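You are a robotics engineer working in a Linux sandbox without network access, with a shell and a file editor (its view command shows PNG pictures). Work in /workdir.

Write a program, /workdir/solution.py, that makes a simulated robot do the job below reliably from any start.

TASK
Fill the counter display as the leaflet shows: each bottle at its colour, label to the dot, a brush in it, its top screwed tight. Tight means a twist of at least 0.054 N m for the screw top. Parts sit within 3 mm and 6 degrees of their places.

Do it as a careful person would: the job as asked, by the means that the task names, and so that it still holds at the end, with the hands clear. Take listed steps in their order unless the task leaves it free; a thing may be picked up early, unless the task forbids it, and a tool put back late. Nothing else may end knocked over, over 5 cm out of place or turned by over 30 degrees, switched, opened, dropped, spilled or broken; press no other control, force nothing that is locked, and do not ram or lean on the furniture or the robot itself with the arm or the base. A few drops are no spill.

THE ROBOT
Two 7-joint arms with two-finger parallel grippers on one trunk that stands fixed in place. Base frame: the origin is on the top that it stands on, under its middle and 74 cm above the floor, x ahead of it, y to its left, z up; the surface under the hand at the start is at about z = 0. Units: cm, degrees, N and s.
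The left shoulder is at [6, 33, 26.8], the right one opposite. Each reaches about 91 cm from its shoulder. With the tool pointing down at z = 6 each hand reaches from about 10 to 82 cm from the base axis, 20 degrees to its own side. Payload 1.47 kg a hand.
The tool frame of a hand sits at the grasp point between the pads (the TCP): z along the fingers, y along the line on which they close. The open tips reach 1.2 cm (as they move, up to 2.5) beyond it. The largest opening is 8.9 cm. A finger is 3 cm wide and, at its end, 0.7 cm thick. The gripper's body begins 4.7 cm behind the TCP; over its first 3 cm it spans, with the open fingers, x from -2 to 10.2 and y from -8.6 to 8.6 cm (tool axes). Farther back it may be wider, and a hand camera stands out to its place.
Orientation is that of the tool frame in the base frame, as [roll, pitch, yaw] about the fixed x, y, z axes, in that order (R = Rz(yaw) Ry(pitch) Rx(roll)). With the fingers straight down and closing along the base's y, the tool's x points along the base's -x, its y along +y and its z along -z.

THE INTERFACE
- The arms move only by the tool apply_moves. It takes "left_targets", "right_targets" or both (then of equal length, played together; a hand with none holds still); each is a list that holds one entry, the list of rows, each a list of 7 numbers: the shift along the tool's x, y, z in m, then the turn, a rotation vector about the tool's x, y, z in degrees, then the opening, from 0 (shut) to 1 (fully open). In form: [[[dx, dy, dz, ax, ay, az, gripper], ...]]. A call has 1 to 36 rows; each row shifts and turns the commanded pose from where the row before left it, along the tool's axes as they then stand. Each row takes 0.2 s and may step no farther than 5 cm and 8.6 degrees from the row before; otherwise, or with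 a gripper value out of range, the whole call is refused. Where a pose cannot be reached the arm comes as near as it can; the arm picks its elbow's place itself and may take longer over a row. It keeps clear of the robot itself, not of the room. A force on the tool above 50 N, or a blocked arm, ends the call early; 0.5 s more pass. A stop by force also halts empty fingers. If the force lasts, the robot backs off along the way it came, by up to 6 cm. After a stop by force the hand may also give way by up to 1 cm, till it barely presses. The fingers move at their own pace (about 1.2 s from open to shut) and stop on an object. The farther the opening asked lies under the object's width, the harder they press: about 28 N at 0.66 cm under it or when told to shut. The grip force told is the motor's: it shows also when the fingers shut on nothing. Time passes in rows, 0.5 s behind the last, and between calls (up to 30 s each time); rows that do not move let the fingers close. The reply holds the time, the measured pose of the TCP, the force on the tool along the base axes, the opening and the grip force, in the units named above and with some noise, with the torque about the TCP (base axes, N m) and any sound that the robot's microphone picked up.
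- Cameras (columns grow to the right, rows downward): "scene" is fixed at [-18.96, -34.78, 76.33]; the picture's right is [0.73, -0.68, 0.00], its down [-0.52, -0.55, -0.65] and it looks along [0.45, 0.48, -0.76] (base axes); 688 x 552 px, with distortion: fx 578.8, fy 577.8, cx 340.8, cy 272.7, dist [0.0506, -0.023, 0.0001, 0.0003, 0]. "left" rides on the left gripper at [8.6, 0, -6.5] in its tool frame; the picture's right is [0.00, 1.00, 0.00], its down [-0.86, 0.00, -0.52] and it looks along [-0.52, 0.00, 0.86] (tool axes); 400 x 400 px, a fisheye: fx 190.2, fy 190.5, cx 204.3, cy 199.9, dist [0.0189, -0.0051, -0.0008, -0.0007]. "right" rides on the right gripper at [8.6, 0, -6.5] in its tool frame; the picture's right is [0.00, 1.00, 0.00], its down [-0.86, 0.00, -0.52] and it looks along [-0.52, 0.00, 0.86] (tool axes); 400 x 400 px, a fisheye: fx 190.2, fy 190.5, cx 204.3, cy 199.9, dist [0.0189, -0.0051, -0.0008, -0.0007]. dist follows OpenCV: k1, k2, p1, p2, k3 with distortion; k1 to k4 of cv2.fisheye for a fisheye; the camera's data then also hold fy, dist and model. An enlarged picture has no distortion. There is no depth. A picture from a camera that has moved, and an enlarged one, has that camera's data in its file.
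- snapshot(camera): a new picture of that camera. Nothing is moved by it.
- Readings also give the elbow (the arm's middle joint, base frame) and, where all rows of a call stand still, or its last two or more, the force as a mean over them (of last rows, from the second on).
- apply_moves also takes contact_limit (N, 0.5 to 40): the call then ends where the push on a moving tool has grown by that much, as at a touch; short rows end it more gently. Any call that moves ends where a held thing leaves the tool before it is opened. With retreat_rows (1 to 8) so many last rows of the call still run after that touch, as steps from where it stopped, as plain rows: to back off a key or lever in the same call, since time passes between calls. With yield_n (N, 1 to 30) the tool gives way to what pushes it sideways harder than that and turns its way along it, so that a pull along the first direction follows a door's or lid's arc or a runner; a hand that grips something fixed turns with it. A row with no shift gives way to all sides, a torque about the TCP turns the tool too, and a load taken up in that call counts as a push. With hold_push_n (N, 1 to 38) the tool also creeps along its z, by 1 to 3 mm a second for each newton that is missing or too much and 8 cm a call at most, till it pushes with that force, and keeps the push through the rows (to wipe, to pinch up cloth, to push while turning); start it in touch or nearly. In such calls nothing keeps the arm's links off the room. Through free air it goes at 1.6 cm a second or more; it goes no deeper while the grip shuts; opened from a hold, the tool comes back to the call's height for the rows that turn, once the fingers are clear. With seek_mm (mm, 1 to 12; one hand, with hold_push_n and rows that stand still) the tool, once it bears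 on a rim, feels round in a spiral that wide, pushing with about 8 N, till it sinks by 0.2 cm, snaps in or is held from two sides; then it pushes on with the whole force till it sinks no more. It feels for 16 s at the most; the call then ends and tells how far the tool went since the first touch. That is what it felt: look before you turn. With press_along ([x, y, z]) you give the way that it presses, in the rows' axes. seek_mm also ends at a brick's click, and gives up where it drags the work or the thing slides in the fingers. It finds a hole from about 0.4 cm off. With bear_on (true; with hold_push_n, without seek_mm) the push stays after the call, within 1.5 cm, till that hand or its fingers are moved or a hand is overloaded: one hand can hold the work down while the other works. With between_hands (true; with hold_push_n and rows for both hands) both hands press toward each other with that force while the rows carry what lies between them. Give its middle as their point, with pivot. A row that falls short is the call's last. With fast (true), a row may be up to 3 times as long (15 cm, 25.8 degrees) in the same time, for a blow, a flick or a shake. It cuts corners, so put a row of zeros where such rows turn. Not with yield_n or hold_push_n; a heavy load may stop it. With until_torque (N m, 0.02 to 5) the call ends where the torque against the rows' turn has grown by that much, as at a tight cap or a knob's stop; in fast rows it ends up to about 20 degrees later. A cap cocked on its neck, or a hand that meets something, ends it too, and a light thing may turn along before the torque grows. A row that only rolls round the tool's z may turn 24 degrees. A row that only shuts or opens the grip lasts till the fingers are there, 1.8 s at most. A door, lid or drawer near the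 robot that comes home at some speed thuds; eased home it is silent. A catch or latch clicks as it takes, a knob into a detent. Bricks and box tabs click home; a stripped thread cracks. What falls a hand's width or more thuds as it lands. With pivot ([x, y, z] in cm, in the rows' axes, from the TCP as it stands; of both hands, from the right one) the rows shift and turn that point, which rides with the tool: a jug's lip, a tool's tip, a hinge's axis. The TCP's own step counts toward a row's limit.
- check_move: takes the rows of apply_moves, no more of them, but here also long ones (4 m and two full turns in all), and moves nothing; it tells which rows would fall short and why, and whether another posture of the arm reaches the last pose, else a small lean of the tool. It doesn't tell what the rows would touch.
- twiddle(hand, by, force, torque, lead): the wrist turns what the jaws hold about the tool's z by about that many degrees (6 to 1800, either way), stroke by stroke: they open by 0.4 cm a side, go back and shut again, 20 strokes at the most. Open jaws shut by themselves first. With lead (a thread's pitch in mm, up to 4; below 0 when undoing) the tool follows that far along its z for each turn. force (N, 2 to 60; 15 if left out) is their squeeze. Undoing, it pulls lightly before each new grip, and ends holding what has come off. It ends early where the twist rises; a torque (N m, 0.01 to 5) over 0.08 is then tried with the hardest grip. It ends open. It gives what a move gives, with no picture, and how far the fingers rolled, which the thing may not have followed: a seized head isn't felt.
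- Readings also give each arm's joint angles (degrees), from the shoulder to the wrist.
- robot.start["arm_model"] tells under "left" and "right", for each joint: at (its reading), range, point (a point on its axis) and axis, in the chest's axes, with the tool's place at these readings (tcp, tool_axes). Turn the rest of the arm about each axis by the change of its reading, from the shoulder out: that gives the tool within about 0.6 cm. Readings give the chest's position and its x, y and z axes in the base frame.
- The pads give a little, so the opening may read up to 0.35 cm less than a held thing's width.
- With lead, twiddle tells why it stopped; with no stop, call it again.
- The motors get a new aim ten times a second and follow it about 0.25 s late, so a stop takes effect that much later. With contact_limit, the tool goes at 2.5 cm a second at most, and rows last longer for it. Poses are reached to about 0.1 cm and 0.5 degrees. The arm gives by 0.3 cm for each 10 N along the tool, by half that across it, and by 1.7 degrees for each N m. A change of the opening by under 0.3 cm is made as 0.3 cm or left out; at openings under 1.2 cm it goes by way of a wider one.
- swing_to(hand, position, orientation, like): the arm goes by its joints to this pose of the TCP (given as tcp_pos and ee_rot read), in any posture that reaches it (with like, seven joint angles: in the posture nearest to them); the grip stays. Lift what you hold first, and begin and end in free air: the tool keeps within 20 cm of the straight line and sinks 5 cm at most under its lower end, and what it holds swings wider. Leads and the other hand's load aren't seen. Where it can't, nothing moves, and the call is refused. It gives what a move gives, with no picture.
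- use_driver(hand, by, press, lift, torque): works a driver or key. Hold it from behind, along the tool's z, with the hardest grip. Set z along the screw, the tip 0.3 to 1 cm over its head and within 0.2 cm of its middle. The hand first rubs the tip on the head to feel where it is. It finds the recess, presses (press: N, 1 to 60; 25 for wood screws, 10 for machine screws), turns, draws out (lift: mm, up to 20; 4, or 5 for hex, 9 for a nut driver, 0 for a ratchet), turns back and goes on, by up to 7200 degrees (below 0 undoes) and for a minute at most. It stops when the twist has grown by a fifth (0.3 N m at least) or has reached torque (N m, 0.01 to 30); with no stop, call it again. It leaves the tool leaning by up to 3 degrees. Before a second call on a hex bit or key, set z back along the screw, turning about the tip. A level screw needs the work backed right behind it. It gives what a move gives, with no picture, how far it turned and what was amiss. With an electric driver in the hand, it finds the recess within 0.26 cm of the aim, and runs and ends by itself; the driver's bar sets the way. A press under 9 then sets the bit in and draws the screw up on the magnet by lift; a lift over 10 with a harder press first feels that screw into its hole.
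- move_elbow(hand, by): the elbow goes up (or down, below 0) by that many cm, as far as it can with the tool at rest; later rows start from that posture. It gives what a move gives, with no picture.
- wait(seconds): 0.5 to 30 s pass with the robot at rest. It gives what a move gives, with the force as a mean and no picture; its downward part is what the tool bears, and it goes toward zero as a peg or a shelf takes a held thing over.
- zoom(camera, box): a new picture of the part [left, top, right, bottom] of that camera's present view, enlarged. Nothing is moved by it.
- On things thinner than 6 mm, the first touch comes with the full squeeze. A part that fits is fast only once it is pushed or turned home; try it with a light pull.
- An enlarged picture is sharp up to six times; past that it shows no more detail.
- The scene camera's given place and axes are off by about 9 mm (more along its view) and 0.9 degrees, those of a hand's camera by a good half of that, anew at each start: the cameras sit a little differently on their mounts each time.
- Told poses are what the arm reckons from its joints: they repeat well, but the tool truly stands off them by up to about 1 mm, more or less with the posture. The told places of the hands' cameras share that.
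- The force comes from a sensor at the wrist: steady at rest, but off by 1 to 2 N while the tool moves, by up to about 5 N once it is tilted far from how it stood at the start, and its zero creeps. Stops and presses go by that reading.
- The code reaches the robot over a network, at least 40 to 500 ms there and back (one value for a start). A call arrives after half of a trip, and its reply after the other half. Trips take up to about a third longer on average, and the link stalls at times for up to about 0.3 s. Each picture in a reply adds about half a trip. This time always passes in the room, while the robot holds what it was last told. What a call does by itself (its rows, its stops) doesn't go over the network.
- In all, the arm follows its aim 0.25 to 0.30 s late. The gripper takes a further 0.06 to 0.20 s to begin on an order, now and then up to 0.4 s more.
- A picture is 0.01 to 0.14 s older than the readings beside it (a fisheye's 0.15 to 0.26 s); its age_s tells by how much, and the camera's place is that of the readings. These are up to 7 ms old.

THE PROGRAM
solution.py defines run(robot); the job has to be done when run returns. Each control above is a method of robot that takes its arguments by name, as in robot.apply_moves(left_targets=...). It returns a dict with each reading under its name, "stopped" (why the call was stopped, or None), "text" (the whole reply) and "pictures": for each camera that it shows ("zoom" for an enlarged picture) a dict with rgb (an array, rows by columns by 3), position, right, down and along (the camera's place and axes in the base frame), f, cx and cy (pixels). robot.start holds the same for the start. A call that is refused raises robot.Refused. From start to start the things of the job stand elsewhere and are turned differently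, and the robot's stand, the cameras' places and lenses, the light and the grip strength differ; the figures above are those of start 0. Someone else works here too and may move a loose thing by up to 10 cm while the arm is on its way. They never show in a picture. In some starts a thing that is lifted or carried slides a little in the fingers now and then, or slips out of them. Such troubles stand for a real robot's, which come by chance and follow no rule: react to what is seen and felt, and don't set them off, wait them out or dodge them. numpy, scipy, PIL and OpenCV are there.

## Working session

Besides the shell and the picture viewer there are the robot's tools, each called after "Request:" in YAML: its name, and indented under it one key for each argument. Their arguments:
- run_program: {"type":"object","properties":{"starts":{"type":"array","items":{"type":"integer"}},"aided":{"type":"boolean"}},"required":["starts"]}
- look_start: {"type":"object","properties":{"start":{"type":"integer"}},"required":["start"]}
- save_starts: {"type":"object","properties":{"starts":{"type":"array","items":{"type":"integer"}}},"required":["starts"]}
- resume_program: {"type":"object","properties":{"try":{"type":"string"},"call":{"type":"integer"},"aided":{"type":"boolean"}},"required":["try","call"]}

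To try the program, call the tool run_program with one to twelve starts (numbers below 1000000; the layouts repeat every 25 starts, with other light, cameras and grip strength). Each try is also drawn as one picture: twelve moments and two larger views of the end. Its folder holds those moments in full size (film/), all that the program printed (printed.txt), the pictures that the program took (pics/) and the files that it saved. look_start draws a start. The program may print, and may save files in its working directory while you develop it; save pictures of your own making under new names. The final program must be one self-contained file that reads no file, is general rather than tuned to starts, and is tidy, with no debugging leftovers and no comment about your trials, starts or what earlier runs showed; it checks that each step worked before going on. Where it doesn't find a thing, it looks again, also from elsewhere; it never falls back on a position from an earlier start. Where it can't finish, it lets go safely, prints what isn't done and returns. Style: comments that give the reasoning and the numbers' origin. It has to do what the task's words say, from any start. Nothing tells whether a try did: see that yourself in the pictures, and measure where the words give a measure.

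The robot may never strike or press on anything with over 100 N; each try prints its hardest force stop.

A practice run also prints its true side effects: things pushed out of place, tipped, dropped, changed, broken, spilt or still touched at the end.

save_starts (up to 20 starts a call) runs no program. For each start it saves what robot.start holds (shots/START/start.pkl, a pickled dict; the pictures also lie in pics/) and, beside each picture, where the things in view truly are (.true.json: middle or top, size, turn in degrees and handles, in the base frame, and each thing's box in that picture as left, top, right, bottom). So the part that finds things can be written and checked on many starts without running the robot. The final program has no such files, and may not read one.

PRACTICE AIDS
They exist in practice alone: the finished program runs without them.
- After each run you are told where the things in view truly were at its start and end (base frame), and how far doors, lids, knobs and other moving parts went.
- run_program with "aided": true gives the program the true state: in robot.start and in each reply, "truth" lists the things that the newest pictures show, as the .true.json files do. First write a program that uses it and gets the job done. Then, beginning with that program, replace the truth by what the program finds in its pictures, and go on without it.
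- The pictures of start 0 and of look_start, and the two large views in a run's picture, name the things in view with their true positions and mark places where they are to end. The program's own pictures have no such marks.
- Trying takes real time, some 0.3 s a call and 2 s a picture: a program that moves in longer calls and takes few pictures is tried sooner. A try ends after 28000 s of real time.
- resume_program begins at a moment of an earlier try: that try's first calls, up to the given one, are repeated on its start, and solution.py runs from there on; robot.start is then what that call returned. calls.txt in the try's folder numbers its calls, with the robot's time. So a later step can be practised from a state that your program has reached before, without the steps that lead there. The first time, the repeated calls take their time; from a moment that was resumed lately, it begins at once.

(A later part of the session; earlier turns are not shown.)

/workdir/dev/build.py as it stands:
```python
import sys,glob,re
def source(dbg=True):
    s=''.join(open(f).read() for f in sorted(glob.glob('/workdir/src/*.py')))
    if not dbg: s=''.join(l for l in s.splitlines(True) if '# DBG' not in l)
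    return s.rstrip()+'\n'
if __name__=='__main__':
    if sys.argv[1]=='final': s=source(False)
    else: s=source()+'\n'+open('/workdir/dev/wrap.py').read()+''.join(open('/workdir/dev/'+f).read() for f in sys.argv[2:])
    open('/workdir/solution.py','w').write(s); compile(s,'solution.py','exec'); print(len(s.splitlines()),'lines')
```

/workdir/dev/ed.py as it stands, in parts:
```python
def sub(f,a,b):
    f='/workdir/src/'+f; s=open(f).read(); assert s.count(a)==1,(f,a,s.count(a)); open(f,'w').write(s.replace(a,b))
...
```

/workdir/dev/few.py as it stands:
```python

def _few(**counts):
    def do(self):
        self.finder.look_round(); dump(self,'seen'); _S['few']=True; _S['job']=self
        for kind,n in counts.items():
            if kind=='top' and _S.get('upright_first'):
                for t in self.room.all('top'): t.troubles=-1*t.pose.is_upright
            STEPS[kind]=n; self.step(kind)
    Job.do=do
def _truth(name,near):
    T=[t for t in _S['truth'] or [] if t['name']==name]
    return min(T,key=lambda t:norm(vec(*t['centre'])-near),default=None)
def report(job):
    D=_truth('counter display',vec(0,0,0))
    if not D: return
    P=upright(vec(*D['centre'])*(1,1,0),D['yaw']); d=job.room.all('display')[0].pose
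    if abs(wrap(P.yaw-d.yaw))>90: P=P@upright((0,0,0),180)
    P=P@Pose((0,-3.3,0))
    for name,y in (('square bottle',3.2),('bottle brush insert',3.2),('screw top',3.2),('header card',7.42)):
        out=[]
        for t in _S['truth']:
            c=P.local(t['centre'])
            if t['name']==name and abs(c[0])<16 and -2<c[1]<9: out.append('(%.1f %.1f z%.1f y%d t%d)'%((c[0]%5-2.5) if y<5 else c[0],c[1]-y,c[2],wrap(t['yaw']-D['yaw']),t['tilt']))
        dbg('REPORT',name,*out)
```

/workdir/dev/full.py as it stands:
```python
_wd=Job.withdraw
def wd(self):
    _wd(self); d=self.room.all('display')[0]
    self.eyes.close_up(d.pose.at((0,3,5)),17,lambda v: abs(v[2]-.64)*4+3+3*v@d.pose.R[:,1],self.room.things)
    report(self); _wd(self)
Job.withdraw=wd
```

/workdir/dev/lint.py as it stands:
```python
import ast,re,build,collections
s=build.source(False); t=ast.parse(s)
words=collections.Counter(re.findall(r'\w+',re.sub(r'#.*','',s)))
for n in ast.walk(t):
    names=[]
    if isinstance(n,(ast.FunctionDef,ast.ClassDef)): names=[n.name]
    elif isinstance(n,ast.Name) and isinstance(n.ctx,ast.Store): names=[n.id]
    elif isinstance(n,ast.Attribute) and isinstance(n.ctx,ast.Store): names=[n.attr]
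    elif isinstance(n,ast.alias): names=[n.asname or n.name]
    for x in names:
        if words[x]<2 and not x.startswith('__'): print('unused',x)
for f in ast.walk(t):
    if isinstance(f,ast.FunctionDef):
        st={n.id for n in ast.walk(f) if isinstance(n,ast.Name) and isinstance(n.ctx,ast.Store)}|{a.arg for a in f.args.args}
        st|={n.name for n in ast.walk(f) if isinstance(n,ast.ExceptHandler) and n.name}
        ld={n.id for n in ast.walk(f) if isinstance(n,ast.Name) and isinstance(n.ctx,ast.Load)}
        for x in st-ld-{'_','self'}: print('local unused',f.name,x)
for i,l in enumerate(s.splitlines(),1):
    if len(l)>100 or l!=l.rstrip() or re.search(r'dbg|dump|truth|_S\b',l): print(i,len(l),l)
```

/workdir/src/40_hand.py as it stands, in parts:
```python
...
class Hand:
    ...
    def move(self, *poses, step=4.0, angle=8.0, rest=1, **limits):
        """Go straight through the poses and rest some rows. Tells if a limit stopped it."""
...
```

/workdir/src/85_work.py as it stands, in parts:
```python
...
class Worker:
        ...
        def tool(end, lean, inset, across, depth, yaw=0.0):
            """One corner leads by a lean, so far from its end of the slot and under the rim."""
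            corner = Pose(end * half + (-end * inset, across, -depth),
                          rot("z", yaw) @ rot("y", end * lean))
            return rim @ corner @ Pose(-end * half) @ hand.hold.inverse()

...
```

```bash
cd /workdir; ls src dev | head -150; grep -n "def slot_in" -A95 src/85_work.py
```

```text
dev:
build.py
c1.py
c2.py
c3.py
c4.py
c5.py
cd1.py
cd2.py
cd3.py
drop0.py
drop1.py
drop2.py
e1.py
e10.py
e11.py
e12.py
e13.py
e14.py
e15.py
e2.py
e3.py
e4.py
e5.py
e6.py
e7.py
e8.py
e9.py
ed.py
env.py
f2.py
f3.py
f4.py
feas.py
few.py
final_043.py
fix13_left.pkl
fix13_right.pkl
full.py
g1.py
g2.py
g3.py
h1.py
h2.py
h3.py
h4.py
i1.py
i2.py
j1.py
j1am.py
keep.pkl
kin0.py
last.py
lint.py
mont.py
p1.py
p2.py
p3.py
p4.py
pic.py
pics.py
probes.pkl
r1.py
r2.py
res.py
s1.py
sl1.py
t1.py
t10.py
t11.py
t12.py
t13.py
t14.py
t15.py
t16.py
t17.py
t18.py
t19.py
t2.py
t20.py
t21.py
t3.py
t4.py
t5.py
t6.py
t7.py
t8.py
t9.py
tr.sh
troubles.sh
u1.py
u2.py
u3.py
u4.py
u5.py
u6.py
u7.py
u8.py
u9.py
v1.py
v2.py
v3.py
v4.py
v5.py
v6.py
v7.py
w1.py
w2.py
w3.py
w4.py
w5.py
w6.py
w7.py
w8.py
wrap.py
x1.py
x2.py
x3.py
x4.py
xlib.py

src:
00_head.py
10_geometry.py
15_things.py
20_picture.py
25_fitting.py
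30_arm.py
40_hand.py
50_room.py
60_display.py
65_map.py
66_close.py
67_card.py
70_eyes.py
80_plan.py
85_work.py
90_job.py
280:    def slot_in(self, hand, place):
281-        """The slot is only 0.1 cm wider and longer than the card, so one corner goes in first.
282-
283-        With that corner drawn against the slot's end, the other one just clears the rim.
284-        """
285-        rim, half = place.raised(RIMS["card"]), vec(CARD_LENGTH / 2, 0, 0)
286-
287-        def tool(end, lean, inset, across, depth, yaw=0.0):
288-            """One corner leads by a lean, so far from its end of the slot and under the rim."""
289-            corner = Pose(end * half + (-end * inset, across, -depth),
290-                          rot("z", yaw) @ rot("y", end * lean))
291-            return rim @ corner @ Pose(-end * half) @ hand.hold.inverse()
292-
293-        def corner(end):
294-            return rim.local((hand.pose @ hand.hold).at(end * half))
295-
296-        # Touching the display beside the slot tells how the card now sits in the fingers.
297-        end = np.sign(hand.hold.R[0, 0])
298-        hand.move(tool(-end, 6, 0, 0.7, -8), rest=0)
299-        heights = {}
300-        for each in (-end, end):
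301-            hand.move(tool(each, 6, 0, 0.7, -SLIDE - 0.8), rest=0)
302-            hand.move(tool(each, 6, 0, 0.7, 1.3), step=0.1, contact_limit=1.5)
303-            heights[each] = corner(each)[2]
304-            hand.move(hand.aim.raised(1.0), rest=0)
305-        droop = np.degrees((heights[1] - heights[-1]) / CARD_LENGTH)
306-        dbg("card heights", heights, droop)  # DBG
307-        hand.hold = hand.hold @ Pose((0, 0, -(heights[1] + heights[-1]) / 2), rot("y", droop))
308-
309-        # The joints stick and slip by as much as the slot's play, so each dab goes where the
310-        # slot is likeliest after the places that the earlier ones have really met.
311-        places = np.arange(-0.6, 0.6, 0.01)
312-        odds = np.exp(-np.abs(places) / 0.15)
313-        for _ in range(40):
314-            across = places[ndimage.gaussian_filter1d(odds, 3).argmax()]
315-            hand.move(tool(end, 6, 1.5, across, -0.35), rest=0)
316-            hand.move(tool(end, 6, 1.5, across, 0.5), step=0.08, contact_limit=1.5)
317-            dbg("corner", across, corner(end))  # DBG
318-            if corner(end)[2] < -0.3:
319-                across = corner(end)[1]
320-                break
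321-            odds[np.abs(places - corner(end)[1]) < 0.04] *= 0.2
322-            odds[np.abs(places - across) < 0.04] *= 0.8
323-            hand.move(tool(end, 6, 1.5, across, -0.35), rest=0)
324-        else:
325-            raise Trouble("the card's corner doesn't find the slot")
326-        if not hand.move(tool(end, 6, -1.2, across, 0.5), step=0.08, contact_limit=2):
327-            raise Trouble("the card's corner doesn't find the slot's end")
328-        wall = CARD_LENGTH / 2 - end * corner(end)[0]
329-        dbg("wall", wall, corner(end), hand.reading("wrist_force"))  # DBG
330-        for press, yaw in ((0.12, 0), (0.2, 0), (0.15, 0.4), (0.15, -0.4), (0.3, 0)):
331-            hand.move(tool(end, 3.5, wall - press, across, 0.5, yaw), angle=1.0)
332-            dbg("  pressed", hand.reading("wrist_force"), hand.reading("ft_torque"))  # DBG
333-            hand.move(tool(end, 0, wall - press, across, 0.5, yaw), angle=0.25, contact_limit=3.5)
334-            dbg("level", press, yaw, corner(end), corner(-end), hand.reading("wrist_force"), hand.reading("ft_torque"))  # DBG
335-            if corner(-end)[2] > -0.3:
336-                continue
337-            # A card that hugs a wall of the slot may catch on it halfway down.
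338-            for aside in (0.0, 0.06, -0.06, 0.12, -0.12):
339-                hand.move(tool(end, 0, wall + 0.04, across + aside, 0.6, yaw))
340-                floor = tool(end, 0, wall + 0.04, across + aside, RIMS["card"], yaw)
341-                height = self.touch_down(hand, floor, 0, 5, 0.12)
342-                dbg("card down", aside, height, hand.reading("wrist_force"), hand.reading("ft_torque"))  # DBG
343-                if height < 0.2:
344-                    return
345-                if height > 0.6:    # the other corner rests on the rim after all
346-                    break
347-        raise Trouble("the card doesn't go down into the slot")
348-
349-
350-class Wrist:
351-    """Turns a hand about a top that it holds from above."""
352-
353-    def __init__(self, hand, obstacles, grasp):
354-        self.hand, self.obstacles = hand, obstacles
355-        self.down = -UP @ grasp.R   # the top's axis in the tool frame
356-        self.height = hand.aim.p[2]
357-        self.angle = 0.0    # where the hand stands, from where it took hold
358-        self.turned = 0.0   # how far it has turned the top
359-
360-    def twist(self):
361-        return float(self.hand.reading("ft_torque")[2])
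362-
363-    def stroke(self, by, rise=0.0):
364-        return [self.hand.aim.raised(rise) @ Pose(R=turn(angle * self.down))
365-                for angle in np.linspace(0, by, 2 + int(abs(by) // 120))[0 if rise else 1:]]
366-
367-    def room(self, way, known=0.0):
368-        room = max(self.obstacles.free_roll(self.hand.posture, way), known)
369-        while room > 0 and not self.hand.reaches(*self.stroke(way * room)):
370-            room -= 15 * (1 + room // 90)
371-        return max(room, 0)
372-
373-    def roll(self, by, rise=0.0, angle=None, **how):
374-        """Only rows that roll about the tool's own axis may be longer than usual."""
375-        start = self.hand.pose
```

```bash
cd /workdir; cat dev/sl1.py; cat src/40_hand.py
```

```text
def main(robot):
    job=resumed(robot,'054_start336','trouble_2124'); hand=job.mover.working; D=job.room.all('display')[0]
    job.eyes.measure_display(hand,SLOT)
    for press,aside,yaw in [(.12,0,0),(.07,0,0)]*5:
        place=D.pose@Pose(SLOT); rim, half = place.raised(RIMS["card"]), vec(CARD_LENGTH / 2, 0, 0)
        def tool(end, lean, inset, across, depth, yaw=0.0):
            corner = Pose(end * half + (-end * inset, across, -depth), rot("z", yaw) @ rot("y", end * lean))
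            return rim @ corner @ Pose(-end * half) @ hand.hold.inverse()
        def corner(end): return rim.local((hand.pose @ hand.hold).at(end * half))
        def F(): return rim.R.T@hand.reading('wrist_force'),rim.R.T@hand.reading('ft_torque')
        end = np.sign(hand.hold.R[0, 0]); heights={}
        for each in (-end, end):
            hand.move(tool(each, 6, 0, 0.7, -SLIDE - 0.8), rest=0)
            hand.move(tool(each, 6, 0, 0.7, 1.3), step=0.1, contact_limit=1.5)
            heights[each] = corner(each)[2]; hand.move(hand.aim.raised(1.0), rest=0)
        droop = np.degrees((heights[1] - heights[-1]) / CARD_LENGTH)
        hand.hold = hand.hold @ Pose((0, 0, -(heights[1] + heights[-1]) / 2), rot("y", droop))
        for across in (0,-.05,.03,-.03,0,-.08,.06,-.02,0):
            hand.move(tool(end, 6, 1.5, across, -0.35), rest=3); f0=F()
            hand.move(tool(end, 6, 1.5, across, 0.5), step=0.08, contact_limit=1.5)
            if corner(end)[2] < -0.3: break
            hand.move(tool(end, 6, 1.5, across, -0.35), rest=0)
        across = corner(end)[1]
        hand.move(tool(end, 6, -1.2, across, 0.5), step=0.08, contact_limit=2)
        wall = CARD_LENGTH / 2 - end * corner(end)[0]
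        def G(): return np.r_[F()[0]-f0[0]].round(1),F()[1]-f0[1]
        dbg('TRY',press,aside,yaw,'droop',droop,'across',across,'wall',wall); across+=aside
        hand.move(tool(end, 3.5, wall - press, across, 0.5, yaw), angle=1.0,rest=3); pass
        for i in range(4):
            s=hand.move(tool(end, 0, wall - press, across, 0.5, yaw), angle=0.25, contact_limit=3.5); dbg('   l',corner(end),corner(-end),G()[0],bool(s))
            if not s: break
        if corner(-end)[2]<-.3:
            hand.move(tool(end, 0, wall + 0.04, across, 0.6, yaw),rest=3); pass
            dbg('   down',Worker.touch_down(hand,tool(end, 0, wall + 0.04, across, RIMS["card"], yaw),0,5,.12))
        hand.move(hand.aim.raised(3),step=.5)
run=_finish(main)
# ======================================================================================
# Moving a hand and looking with it
# ======================================================================================

class Link:
    """The robot's controls, with its newest readings."""

    def __init__(self, robot):
        self.robot, self.readings = robot, robot.start

    def call(self, control, **arguments):
        try:
            reply = getattr(self.robot, control)(**arguments)
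        except self.robot.Refused as refusal:
            raise Refusal(str(refusal)) from refusal
        if "left_tcp_pos" in reply:
            self.readings = reply
        return reply


class Hand:
    def __init__(self, link, side):
        self.link, self.side = link, side
        self.arm = Kinematics(link.readings, side)
        self.mount = Mount()
        self.lens = link.readings["pictures"][side]
        self.aim = self.pose    # the commanded pose, from which rows count
        self.asked = min(self.opening, FULL_OPENING)
        self.load = None        # the thing that it holds
        self.hold = None        # that thing's pose in the tool frame
        self.width = 0.0        # and its width between the pads
        self.has_missed = False     # the load didn't go in with this hold
        self.failed_postures = []

    def reading(self, name):
        return np.array(self.link.readings[f"{self.side}_{name}"], float)

    @property
    def pose(self):
        turned = Rotation.from_euler("xyz", self.reading("ee_rot"), degrees=True)
        return Pose(self.reading("tcp_pos"), turned.as_matrix())

    @property
    def posture(self):
        return self.reading("joint angles")

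    @property
    def opening(self):
        return float(self.reading("gripper_width"))

    @property
    def is_empty(self):
        """The fingers are told to shut 0.8 cm under the width; the pads give by half that."""
        return self.opening < self.asked + min(0.35, 0.4 * self.width)

    def check_load(self):
        if self.load is not None and self.is_empty:
            thing, self.load = self.load, None
            raise Missing(thing, self.pose.p)

    def rows(self, path):
        return [[*(a.local(b.p) / 100).tolist(), *rotvec(a.R.T @ b.R).tolist(),
                 self.asked / FULL_OPENING] for a, b in zip(path, path[1:])]

    def move(self, *poses, step=4.0, angle=8.0, rest=1, **limits):
        """Go straight through the poses and rest some rows. Tells if a limit stopped it."""
        path = along_path([self.aim, *poses], step, angle) + [poses[-1]] * rest
        for first in range(0, len(path) - 1, 36):
            part = path[first:first + 37]
            targets = {f"{self.side}_targets": [self.rows(part)]}
            stopped = self.link.call("apply_moves", **targets, **limits)["stopped"]
            self.aim = part[-1]
            if stopped:
                # After a stop the commanded pose lies on the path, as far as the tool got.
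                here = self.pose
                self.aim = min(along_path(part, 0.02, 0.25),
                               key=lambda p: norm(vec(*p.gap(here)) * (1, 0.1)))
            distance, turned = self.aim.gap(self.pose)
            # The commanded pose isn't told and drifts from the sum of the rows, while the
            # measured one sticks some 0.03 cm off it: halfway between them is the best guess.
            astray = distance > 0.6 or turned > 3.0
            self.aim = self.aim.toward(self.pose, 1.0 if astray else 0.5)
            self.check_load()
            if stopped:
                return stopped
            if astray:
                self.failed_postures.append(self.posture)
                raise Trouble(f"the {self.side} hand fell short by {distance:.1f} cm")
        return None

    def reaches(self, *poses):
        """Ask the robot whether it would get through these poses: it keeps clear of itself."""
        rows = self.rows(along_path([self.aim, *poses], 2.0, 20.0))
        reply = self.link.call("check_move", **{f"{self.side}_targets": [rows]})
        return "fall short" not in reply["text"]

    def check_reach(self, *poses):
        if not self.reaches(*poses):
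            self.failed_postures.append(self.posture)
            raise Refusal(f"the {self.side} arm would fall short from this posture")

    def press(self, force, along=(0, 0, 0), **seek):
        """Push straight down, on the spot or along a way; with seek_mm, feel round for a hole."""
        shifts = np.linspace((0, 0, 0), along, 9 + int(4 * norm(vec(*along))))
        targets = {f"{self.side}_targets": [self.rows([self.aim.shifted(s) for s in shifts])]}
        self.link.call("apply_moves", **targets, hold_push_n=force, **seek,
                       press_along=(-UP @ self.aim.R).tolist())
        self.aim = self.pose

    def grip(self, opening):
        self.asked = float(np.clip(opening, 0.0, FULL_OPENING))
        targets = {f"{self.side}_targets": [self.rows([self.aim, self.aim])]}
        self.link.call("apply_moves", **targets)

    def swing(self, posture, pose=None):
        """Go by the joints to a posture; its pose may be given more exactly."""
        pose = pose or self.arm.pose(posture)
        angles = Rotation.from_matrix(pose.R).as_euler("xyz", degrees=True)
        reply = self.link.call("swing_to", hand=self.side, position=pose.p.tolist(),
                               orientation=angles.tolist(), like=posture.tolist())
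        distance, turned = pose.gap(self.pose)
        astray = reply["stopped"] or distance > 1.0 or turned > 4.0
        self.aim = self.pose if astray else pose
        self.check_load()
        if astray:
            raise Trouble(f"the {self.side} arm's swing ended early: {reply['stopped']}")

    def snapshot(self):
        data = self.link.call("snapshot", camera=self.side)["pictures"][self.side]
        return Picture(data, self.pose, self.mount)

    def zoom(self, point, radius):
        """An enlarged picture of a ball about a point, or None if that is out of view."""
        direction = Pose(self.pose.at(self.mount.place), self.pose.R @ CAMERA_AXES).local(point)
        whole = Picture(self.lens, self.pose, self.mount)
        middle, size = whole.pixels(direction), min(whole.rgb.shape[:2])
        if not whole.inside(middle, 20):
            return None
        # Enlarging more than six times shows no more detail.
        half = np.clip(whole.focal[0] * np.arctan(radius / norm(direction)), size / 12, size / 3)
        middle = np.clip(middle, half, size - half)
        box = [int(round(v)) for v in (*(middle - half), *(middle + half))]
        data = self.link.call("zoom", camera=self.side, box=box)["pictures"]["zoom"]
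        return Picture(data, self.pose, self.mount)
```

```bash
cd /workdir/dev; python3 - <<'E'
from ed import *
import inspect
print(inspect.getsource(sub))
E
```

```text
def sub(f,a,b):
    f='/workdir/src/'+f; s=open(f).read(); assert s.count(a)==1,(f,a,s.count(a)); open(f,'w').write(s.replace(a,b))
```

```bash
cd /workdir/dev; python3 - <<'E'
from ed import *
sub('85_work.py','''            hand.move(tool(end, 0, wall - press, across, 0.5, yaw), angle=0.25, contact_limit=3.5)
''','''            level = tool(end, 0, wall - press, across, 0.5, yaw)
            for _ in range(6):      # the rub in the slot may stop it more than once on the way
                if not hand.move(level, angle=0.25, contact_limit=3.5):
                    break
''')
E
python3 lint.py; python3 build.py dev few.py full.py; sed -n 1,280p ../src/85_work.py
```

```text
unused run
3193 lines
# ======================================================================================
# Taking and putting
# ======================================================================================

# Where a thing's foot sits in the display, and how high above that it would meet the rim
# which it has to pass: a pocket's, a neck's, a brush's head or the slot's.
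SEAT_HEIGHTS = {"bottle": 1.2, "brush": 1.9, "top": 5.5}
RIMS = {"bottle": 1.0, "brush": 4.2, "top": 1.6, "card": DISPLAY_TOP - SLOT[2]}
SLIDE = 1.0     # room for a load that has slid down in the fingers

# The task asks for 0.054 N m, and the torque reads to 0.015. The thread runs freely for
# nearly two turns; then its twist rises to 0.1 within 25 degrees, where it bottoms out.
SNUG, TIGHT = 0.03, 0.075
FREE_THREAD, LEAD = 690.0, 0.25     # degrees, and cm for each turn


def seat_of(kind, k):
    return SLOT if kind == "card" else vec(*POCKETS[k][:2], SEAT_HEIGHTS[kind])


def tries(spread, pitch, count):
    """Shifts along two axes, the likeliest first for errors of this spread."""
    steps = pitch * np.arange(-8, 9)
    shifts = grid(steps, steps).reshape(-1, 2)
    return shifts[np.argsort(norm(shifts / spread), kind="stable")[:count]]


class Worker:
    def __init__(self, room, mover, eyes):
        self.room, self.mover, self.eyes = room, mover, eyes

    def grasp(self, hand, thing, tool):
        """From over a thing, go down and shut the fingers on it."""
        hand.width, opening = width_in(thing.kind, thing.pose.inverse() @ tool), hand.asked
        hand.move(backed(tool, HOVER - 2), rest=0)
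        if hand.move(tool, contact_limit=5) and hand.pose.gap(tool)[0] > 0.3:
            hand.move(backed(tool), rest=0)
            raise Missing(thing, thing.middle)
        # A thing that is held over its edges may turn onto its faces.
        hand.grip(min(WIDTHS[thing.kind], hand.width) - 0.8)
        dbg("gripped", thing.kind, hand.side, hand.opening, tool.local(hand.pose.p))  # DBG
        if hand.is_empty or hand.opening > hand.width + 0.3:
            hand.grip(opening)
            hand.move(backed(tool), rest=0)
            raise Missing(thing, thing.middle)
        # The pads centre the thing between them, but along them it stays where it was.
        hand.hold = (tool.inverse() @ thing.pose).shifted(-tool.local(hand.pose.p) * (1, 0, 1))
        hand.load, hand.has_missed = thing, False

    def take(self, thing, hand, posture, grasp):
        """Pick a thing up, unless the last look shows it turned otherwise than it seemed."""
        hand.grip(opening_for(thing.kind, thing.pose, grasp))
        self.mover.go(hand, posture, backed(thing.pose @ grasp), thing.middle)
        hand.move(backed(thing.pose @ grasp), rest=0)
        view = self.eyes.view(hand.zoom(*sight_of(thing)), thing)
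        try:
            self.eyes.confirm(view, thing)
            if read_marks(view, thing):
                dbg("turned otherwise")  # DBG
                return
            tool = thing.pose @ grasp
            hand.check_reach(backed(tool), tool, lifted(thing.kind, tool))
            self.grasp(hand, thing, tool)
        except Missing:
            hand.failed_postures.append(posture)
            raise
        hand.move(lifted(thing.kind, tool), step=2.5, rest=0)
        hand.zoom(hand.pose.at(hand.hold.at(CORES[thing.kind].mean(axis=0))), 3.5)  # DBG

    def sweep(self, thing, hand, posture, start, end):
        """Push a thing along the table. Where it comes to rest has to be seen afterward."""
        hand.grip(0.0)
        self.mover.go(hand, posture, start.raised(HOVER), thing.middle)
        hand.move(start.raised(HOVER), rest=0)
        hand.check_reach(start, end)
        if not hand.move(start, step=0.4, contact_limit=4):
            hand.move(end, step=0.4, contact_limit=6)
        near = thing.middle + hand.aim.p - start.p
        hand.move(hand.aim.raised(HOVER), rest=0)
        raise Missing(thing, near)

    def drag(self, card, hand, posture, start, end):
        """Press lightly on a card and slide it along; the tips grip it better than the table."""
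        hand.grip(0.0)
        self.mover.go(hand, posture, start.raised(HOVER), card.middle)
        hand.move(start.raised(HOVER), rest=0)
        hand.check_reach(start, end)
        if self.touch_down(hand, start.raised(-0.8), limit=2) > -0.4:
            dbg("drag from", hand.pose.p - start.p, hand.reading("wrist_force"))  # DBG
            hand.press(3, end.p - start.p)
            dbg("drag to", hand.pose.p - end.p, hand.reading("wrist_force"))  # DBG
            hand.move(hand.aim.shifted(1.5 * unit(start.p - end.p) + UP), step=0.3, rest=0)
        hand.move(hand.aim.raised(HOVER), rest=0)
        raise Missing(card, card.middle)

    def scoop(self, card, hand, posture, opening, path, grasp):
        """Pinch a fallen card by a raised edge and swing it up."""
        over, tool, *up = path
        hand.grip(opening)
        self.mover.go(hand, posture, over, card.middle)
        hand.move(over, rest=0)
        hand.check_reach(tool, *up)
        hand.move(backed(tool, 3.5), rest=0)
        if not hand.move(tool, step=0.4, contact_limit=4):
            hand.zoom(hand.pose.at((0, 0, 2)), 6)  # DBG
            hand.grip(0.0)
        dbg("scooped", hand.opening, tool.local(hand.pose.p), hand.reading("wrist_force"), hand.reading("ft_torque"))  # DBG
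        if hand.asked > 0 or hand.opening < CARD_THICKNESS / 2:
            hand.grip(opening)
            hand.move(over, rest=0)
            hand.failed_postures.append(posture)
            raise Missing(card, card.middle)
        hand.load, hand.hold, hand.width = card, grasp.inverse(), CARD_THICKNESS
        card.pose = card.base.pose @ Pose(CARD_SEAT)    # where it goes if it is put back
        hand.move(*up, step=0.8, rest=0)
        dbg("  up", hand.opening, hand.reading("wrist_force")); hand.zoom(hand.pose.at((0, 0, 6)), 9); hand.link.call("snapshot", camera="scene"); dbg("  truth", truth_of("card", (hand.pose @ hand.hold @ CARD_MIDDLE).p))  # DBG

    def hand_over(self, giver, posture, pose, taker_posture, grasp):
        """Pass the card to the other hand, which takes it by the middle of its top edge."""
        card, seat, taker = giver.load, giver.load.pose, self.room.other(giver)
        tool = pose @ giver.hold @ grasp
        self.mover.go(giver, posture, pose, tool.p)
        giver.move(pose, rest=0)
        taker.grip(opening_for("card", seat, grasp))
        self.mover.travel(taker, taker_posture, backed(tool))
        card.pose = pose @ giver.hold
        try:
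            self.grasp(taker, card, tool)
        finally:
            card.pose = seat
        self.let_go(giver, "card")

    @staticmethod
    def let_go(hand, kind):
        hand.load = None
        hand.grip(hand.width + LET_GO[kind])
        hand.aim = hand.pose
        hand.move(backed(hand.aim, 3), step=1.5, rest=0)
        hand.move(backed(hand.aim, HOVER - 3), rest=0)

    def carry(self, hand, posture, place):
        """Bring the load over a place; gives the tool's pose for that place."""
        tool = place @ hand.hold.inverse()
        self.mover.go(hand, posture, tool.raised(DESCENT[hand.load.kind]), tool.p)
        hand.move(tool.raised(DESCENT[hand.load.kind]), rest=0)
        hand.check_reach(tool, backed(tool))
        hand.zoom(hand.pose.at(hand.hold.at(CORES[hand.load.kind].mean(axis=0))), 3.5)  # DBG
        return tool

    @staticmethod
    def touch_down(hand, tool, rim=0.0, limit=3.0, step=0.18):
        """Go down to just under a pose, slowly from where the load may meet a rim.

        Gives how far over the pose the hand has stopped.
        """
        slow_from = tool.raised(rim + SLIDE)
        if hand.aim.p[2] < slow_from.p[2] + 0.1 or not hand.move(slow_from, step=0.5, rest=0,
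                                                                 contact_limit=4):
            hand.move(tool.raised(-0.5), step=step, contact_limit=limit)
        return hand.pose.p[2] - tool.p[2]

    def set_down(self, hand, posture, place):
        thing = hand.load
        height = self.touch_down(hand, self.carry(hand, posture, place))
        dbg("set down", thing.kind, height, hand.reading("wrist_force"))  # DBG
        if height > SLIDE + 0.5:
            hand.move(hand.aim.raised(DESCENT[thing.kind] - height), rest=0)
            hand.failed_postures.append(posture)
            raise Trouble(f"something is in the way of the {thing.kind}")
        thing.pose = place
        self.let_go(hand, thing.kind)

    def insert(self, hand, posture, place, k):
        """Put the load into the display, which is measured again from right over the place."""
        thing, display = hand.load, self.room.all("display")[0]
        seat = display.pose.inverse() @ place
        self.carry(hand, posture, place)
        self.eyes.measure_display(hand, seat.p)
        place = display.pose @ seat
        over = (place @ hand.hold.inverse()).raised(DESCENT[thing.kind])
        hand.move(over, rest=0)
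        try:
            {"bottle": self.sink_in, "brush": self.dip_in, "top": self.cap,
             "card": self.slot_in}[thing.kind](hand, place)
        except Trouble:
            hand.has_missed = True
            hand.move(hand.aim.raised(over.p[2] - hand.aim.p[2]), rest=0)
            raise
        thing.pose, thing.base, thing.home, thing.troubles = place, display, k, 0
        self.let_go(hand, thing.kind)

    def tighten(self, top, hand, posture, place, grasp):
        """Take hold from above of a top that sits on its bottle, and screw it on."""
        display = self.room.all("display")[0]
        seat = display.pose.inverse() @ place
        hand.grip(TOP_WIDTH + LET_GO["top"])
        self.mover.go(hand, posture, backed(place @ grasp), place.p)
        self.eyes.measure_display(hand, seat.p)
        top.pose = display.pose @ seat
        hand.check_reach(backed(top.pose @ grasp), top.pose @ grasp)
        self.grasp(hand, top, top.pose @ grasp)
        hand.load = None    # the bottle bears it
        wrist = Wrist(hand, self.mover.obstacles(hand, skip=[top]), grasp)
        try:
            has_stopped = wrist.screw()
        finally:
            top.turned += wrist.turned
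            wrist.go_back(wrist.angle)  # the way up is known to be free from there
            self.let_go(hand, "top")
        # A twist before the thread's end may come from the hand meeting something. It
        # counts only if a new hold on a top that is well on its way meets it at once.
        top.is_tight = has_stopped and (top.turned > FREE_THREAD
                                        or (top.turned > 360 and wrist.turned < 25))
        if not top.is_tight:
            hand.failed_postures.append(posture)
            raise Trouble("a top doesn't get tight")

    @staticmethod
    def ease_in(hand, deep_enough):
        """Get a load off the rim on which it rests; tells if the tool has sunk to a height.

        A push alone may do that, and a spiral after it would only drag the display.
        """
        for _ in range(4):
            before = hand.pose.p[2]
            hand.press(8)
            dbg("  pressed", hand.pose.p[2] - deep_enough, hand.reading("wrist_force"))  # DBG
            if before - hand.pose.p[2] < 0.15 or hand.reading("wrist_force")[2] > 5.5:
                break
        if hand.pose.p[2] > deep_enough:
            hand.press(5, seek_mm=5)
            dbg("  sought", hand.pose.p[2] - deep_enough, hand.reading("wrist_force"))  # DBG
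        height = hand.pose.p[2]
        hand.press(3)
        return height <= deep_enough

    def sink_in(self, hand, place):
        """A bottle that lands on its pocket's rim has to sink by the pocket's depth."""
        tool = place @ hand.hold.inverse()
        height = self.touch_down(hand, tool, RIMS["bottle"])
        dbg("feel bottle", height)  # DBG
        if height > 0.6 and not self.ease_in(hand, hand.pose.p[2] - 0.55):
            raise Trouble("the bottle doesn't go into its pocket")

    def dip_in(self, hand, place):
        """A brush is too slender to feel round with: where it lands, try a little beside it."""
        tool = place @ hand.hold.inverse()
        # The pads fix the brush's place across them; along them it is known less well.
        along_pads = np.cross(tool.R[:, 1], UP)
        for along, across in tries((1.0, 0.55), 0.25, 19):
            aim = tool.shifted(along * along_pads + across * tool.R[:, 1])
            hand.move(aim.raised(RIMS["brush"] + SLIDE), rest=0)
            height = self.touch_down(hand, aim, RIMS["brush"], step=0.35)
            dbg("feel brush", along, across, height)  # DBG
            if height < 1.2:
                return
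            hand.move(aim.raised(RIMS["brush"] + SLIDE), rest=0)
        raise Trouble("the brush doesn't go into the bottle")

    def cap(self, hand, place):
        """Get a top over the brush's head and onto the neck.

        The thread takes hold at once, so that lifting the top then would pull the bottle out.
        To be sure of each height, a touch on the head first tells how far the top has slid.
        """
        tool = place @ hand.hold.inverse()
        beside = tool.shifted(0.8 * tool.R[:, 1])
        hand.move(beside.raised(HOVER - 1), rest=0)
        slid = self.touch_down(hand, beside.raised(RIMS["top"]))
        if slid < -0.4:
            raise Trouble("the top meets no brush's head")
        tool = tool.raised(slid)
        hand.move(hand.aim.raised(0.5), tool.raised(RIMS["top"] + 0.5))
        self.touch_down(hand, tool, RIMS["top"])
        dbg("feel top", slid, hand.pose.p[2] - tool.p[2])  # DBG
        # Once it is past the head, that guides it onto the neck.
        if not self.ease_in(hand, tool.p[2] + 0.9):
            raise Trouble("the top doesn't go over the brush's head")

    def slot_in(self, hand, place):
```

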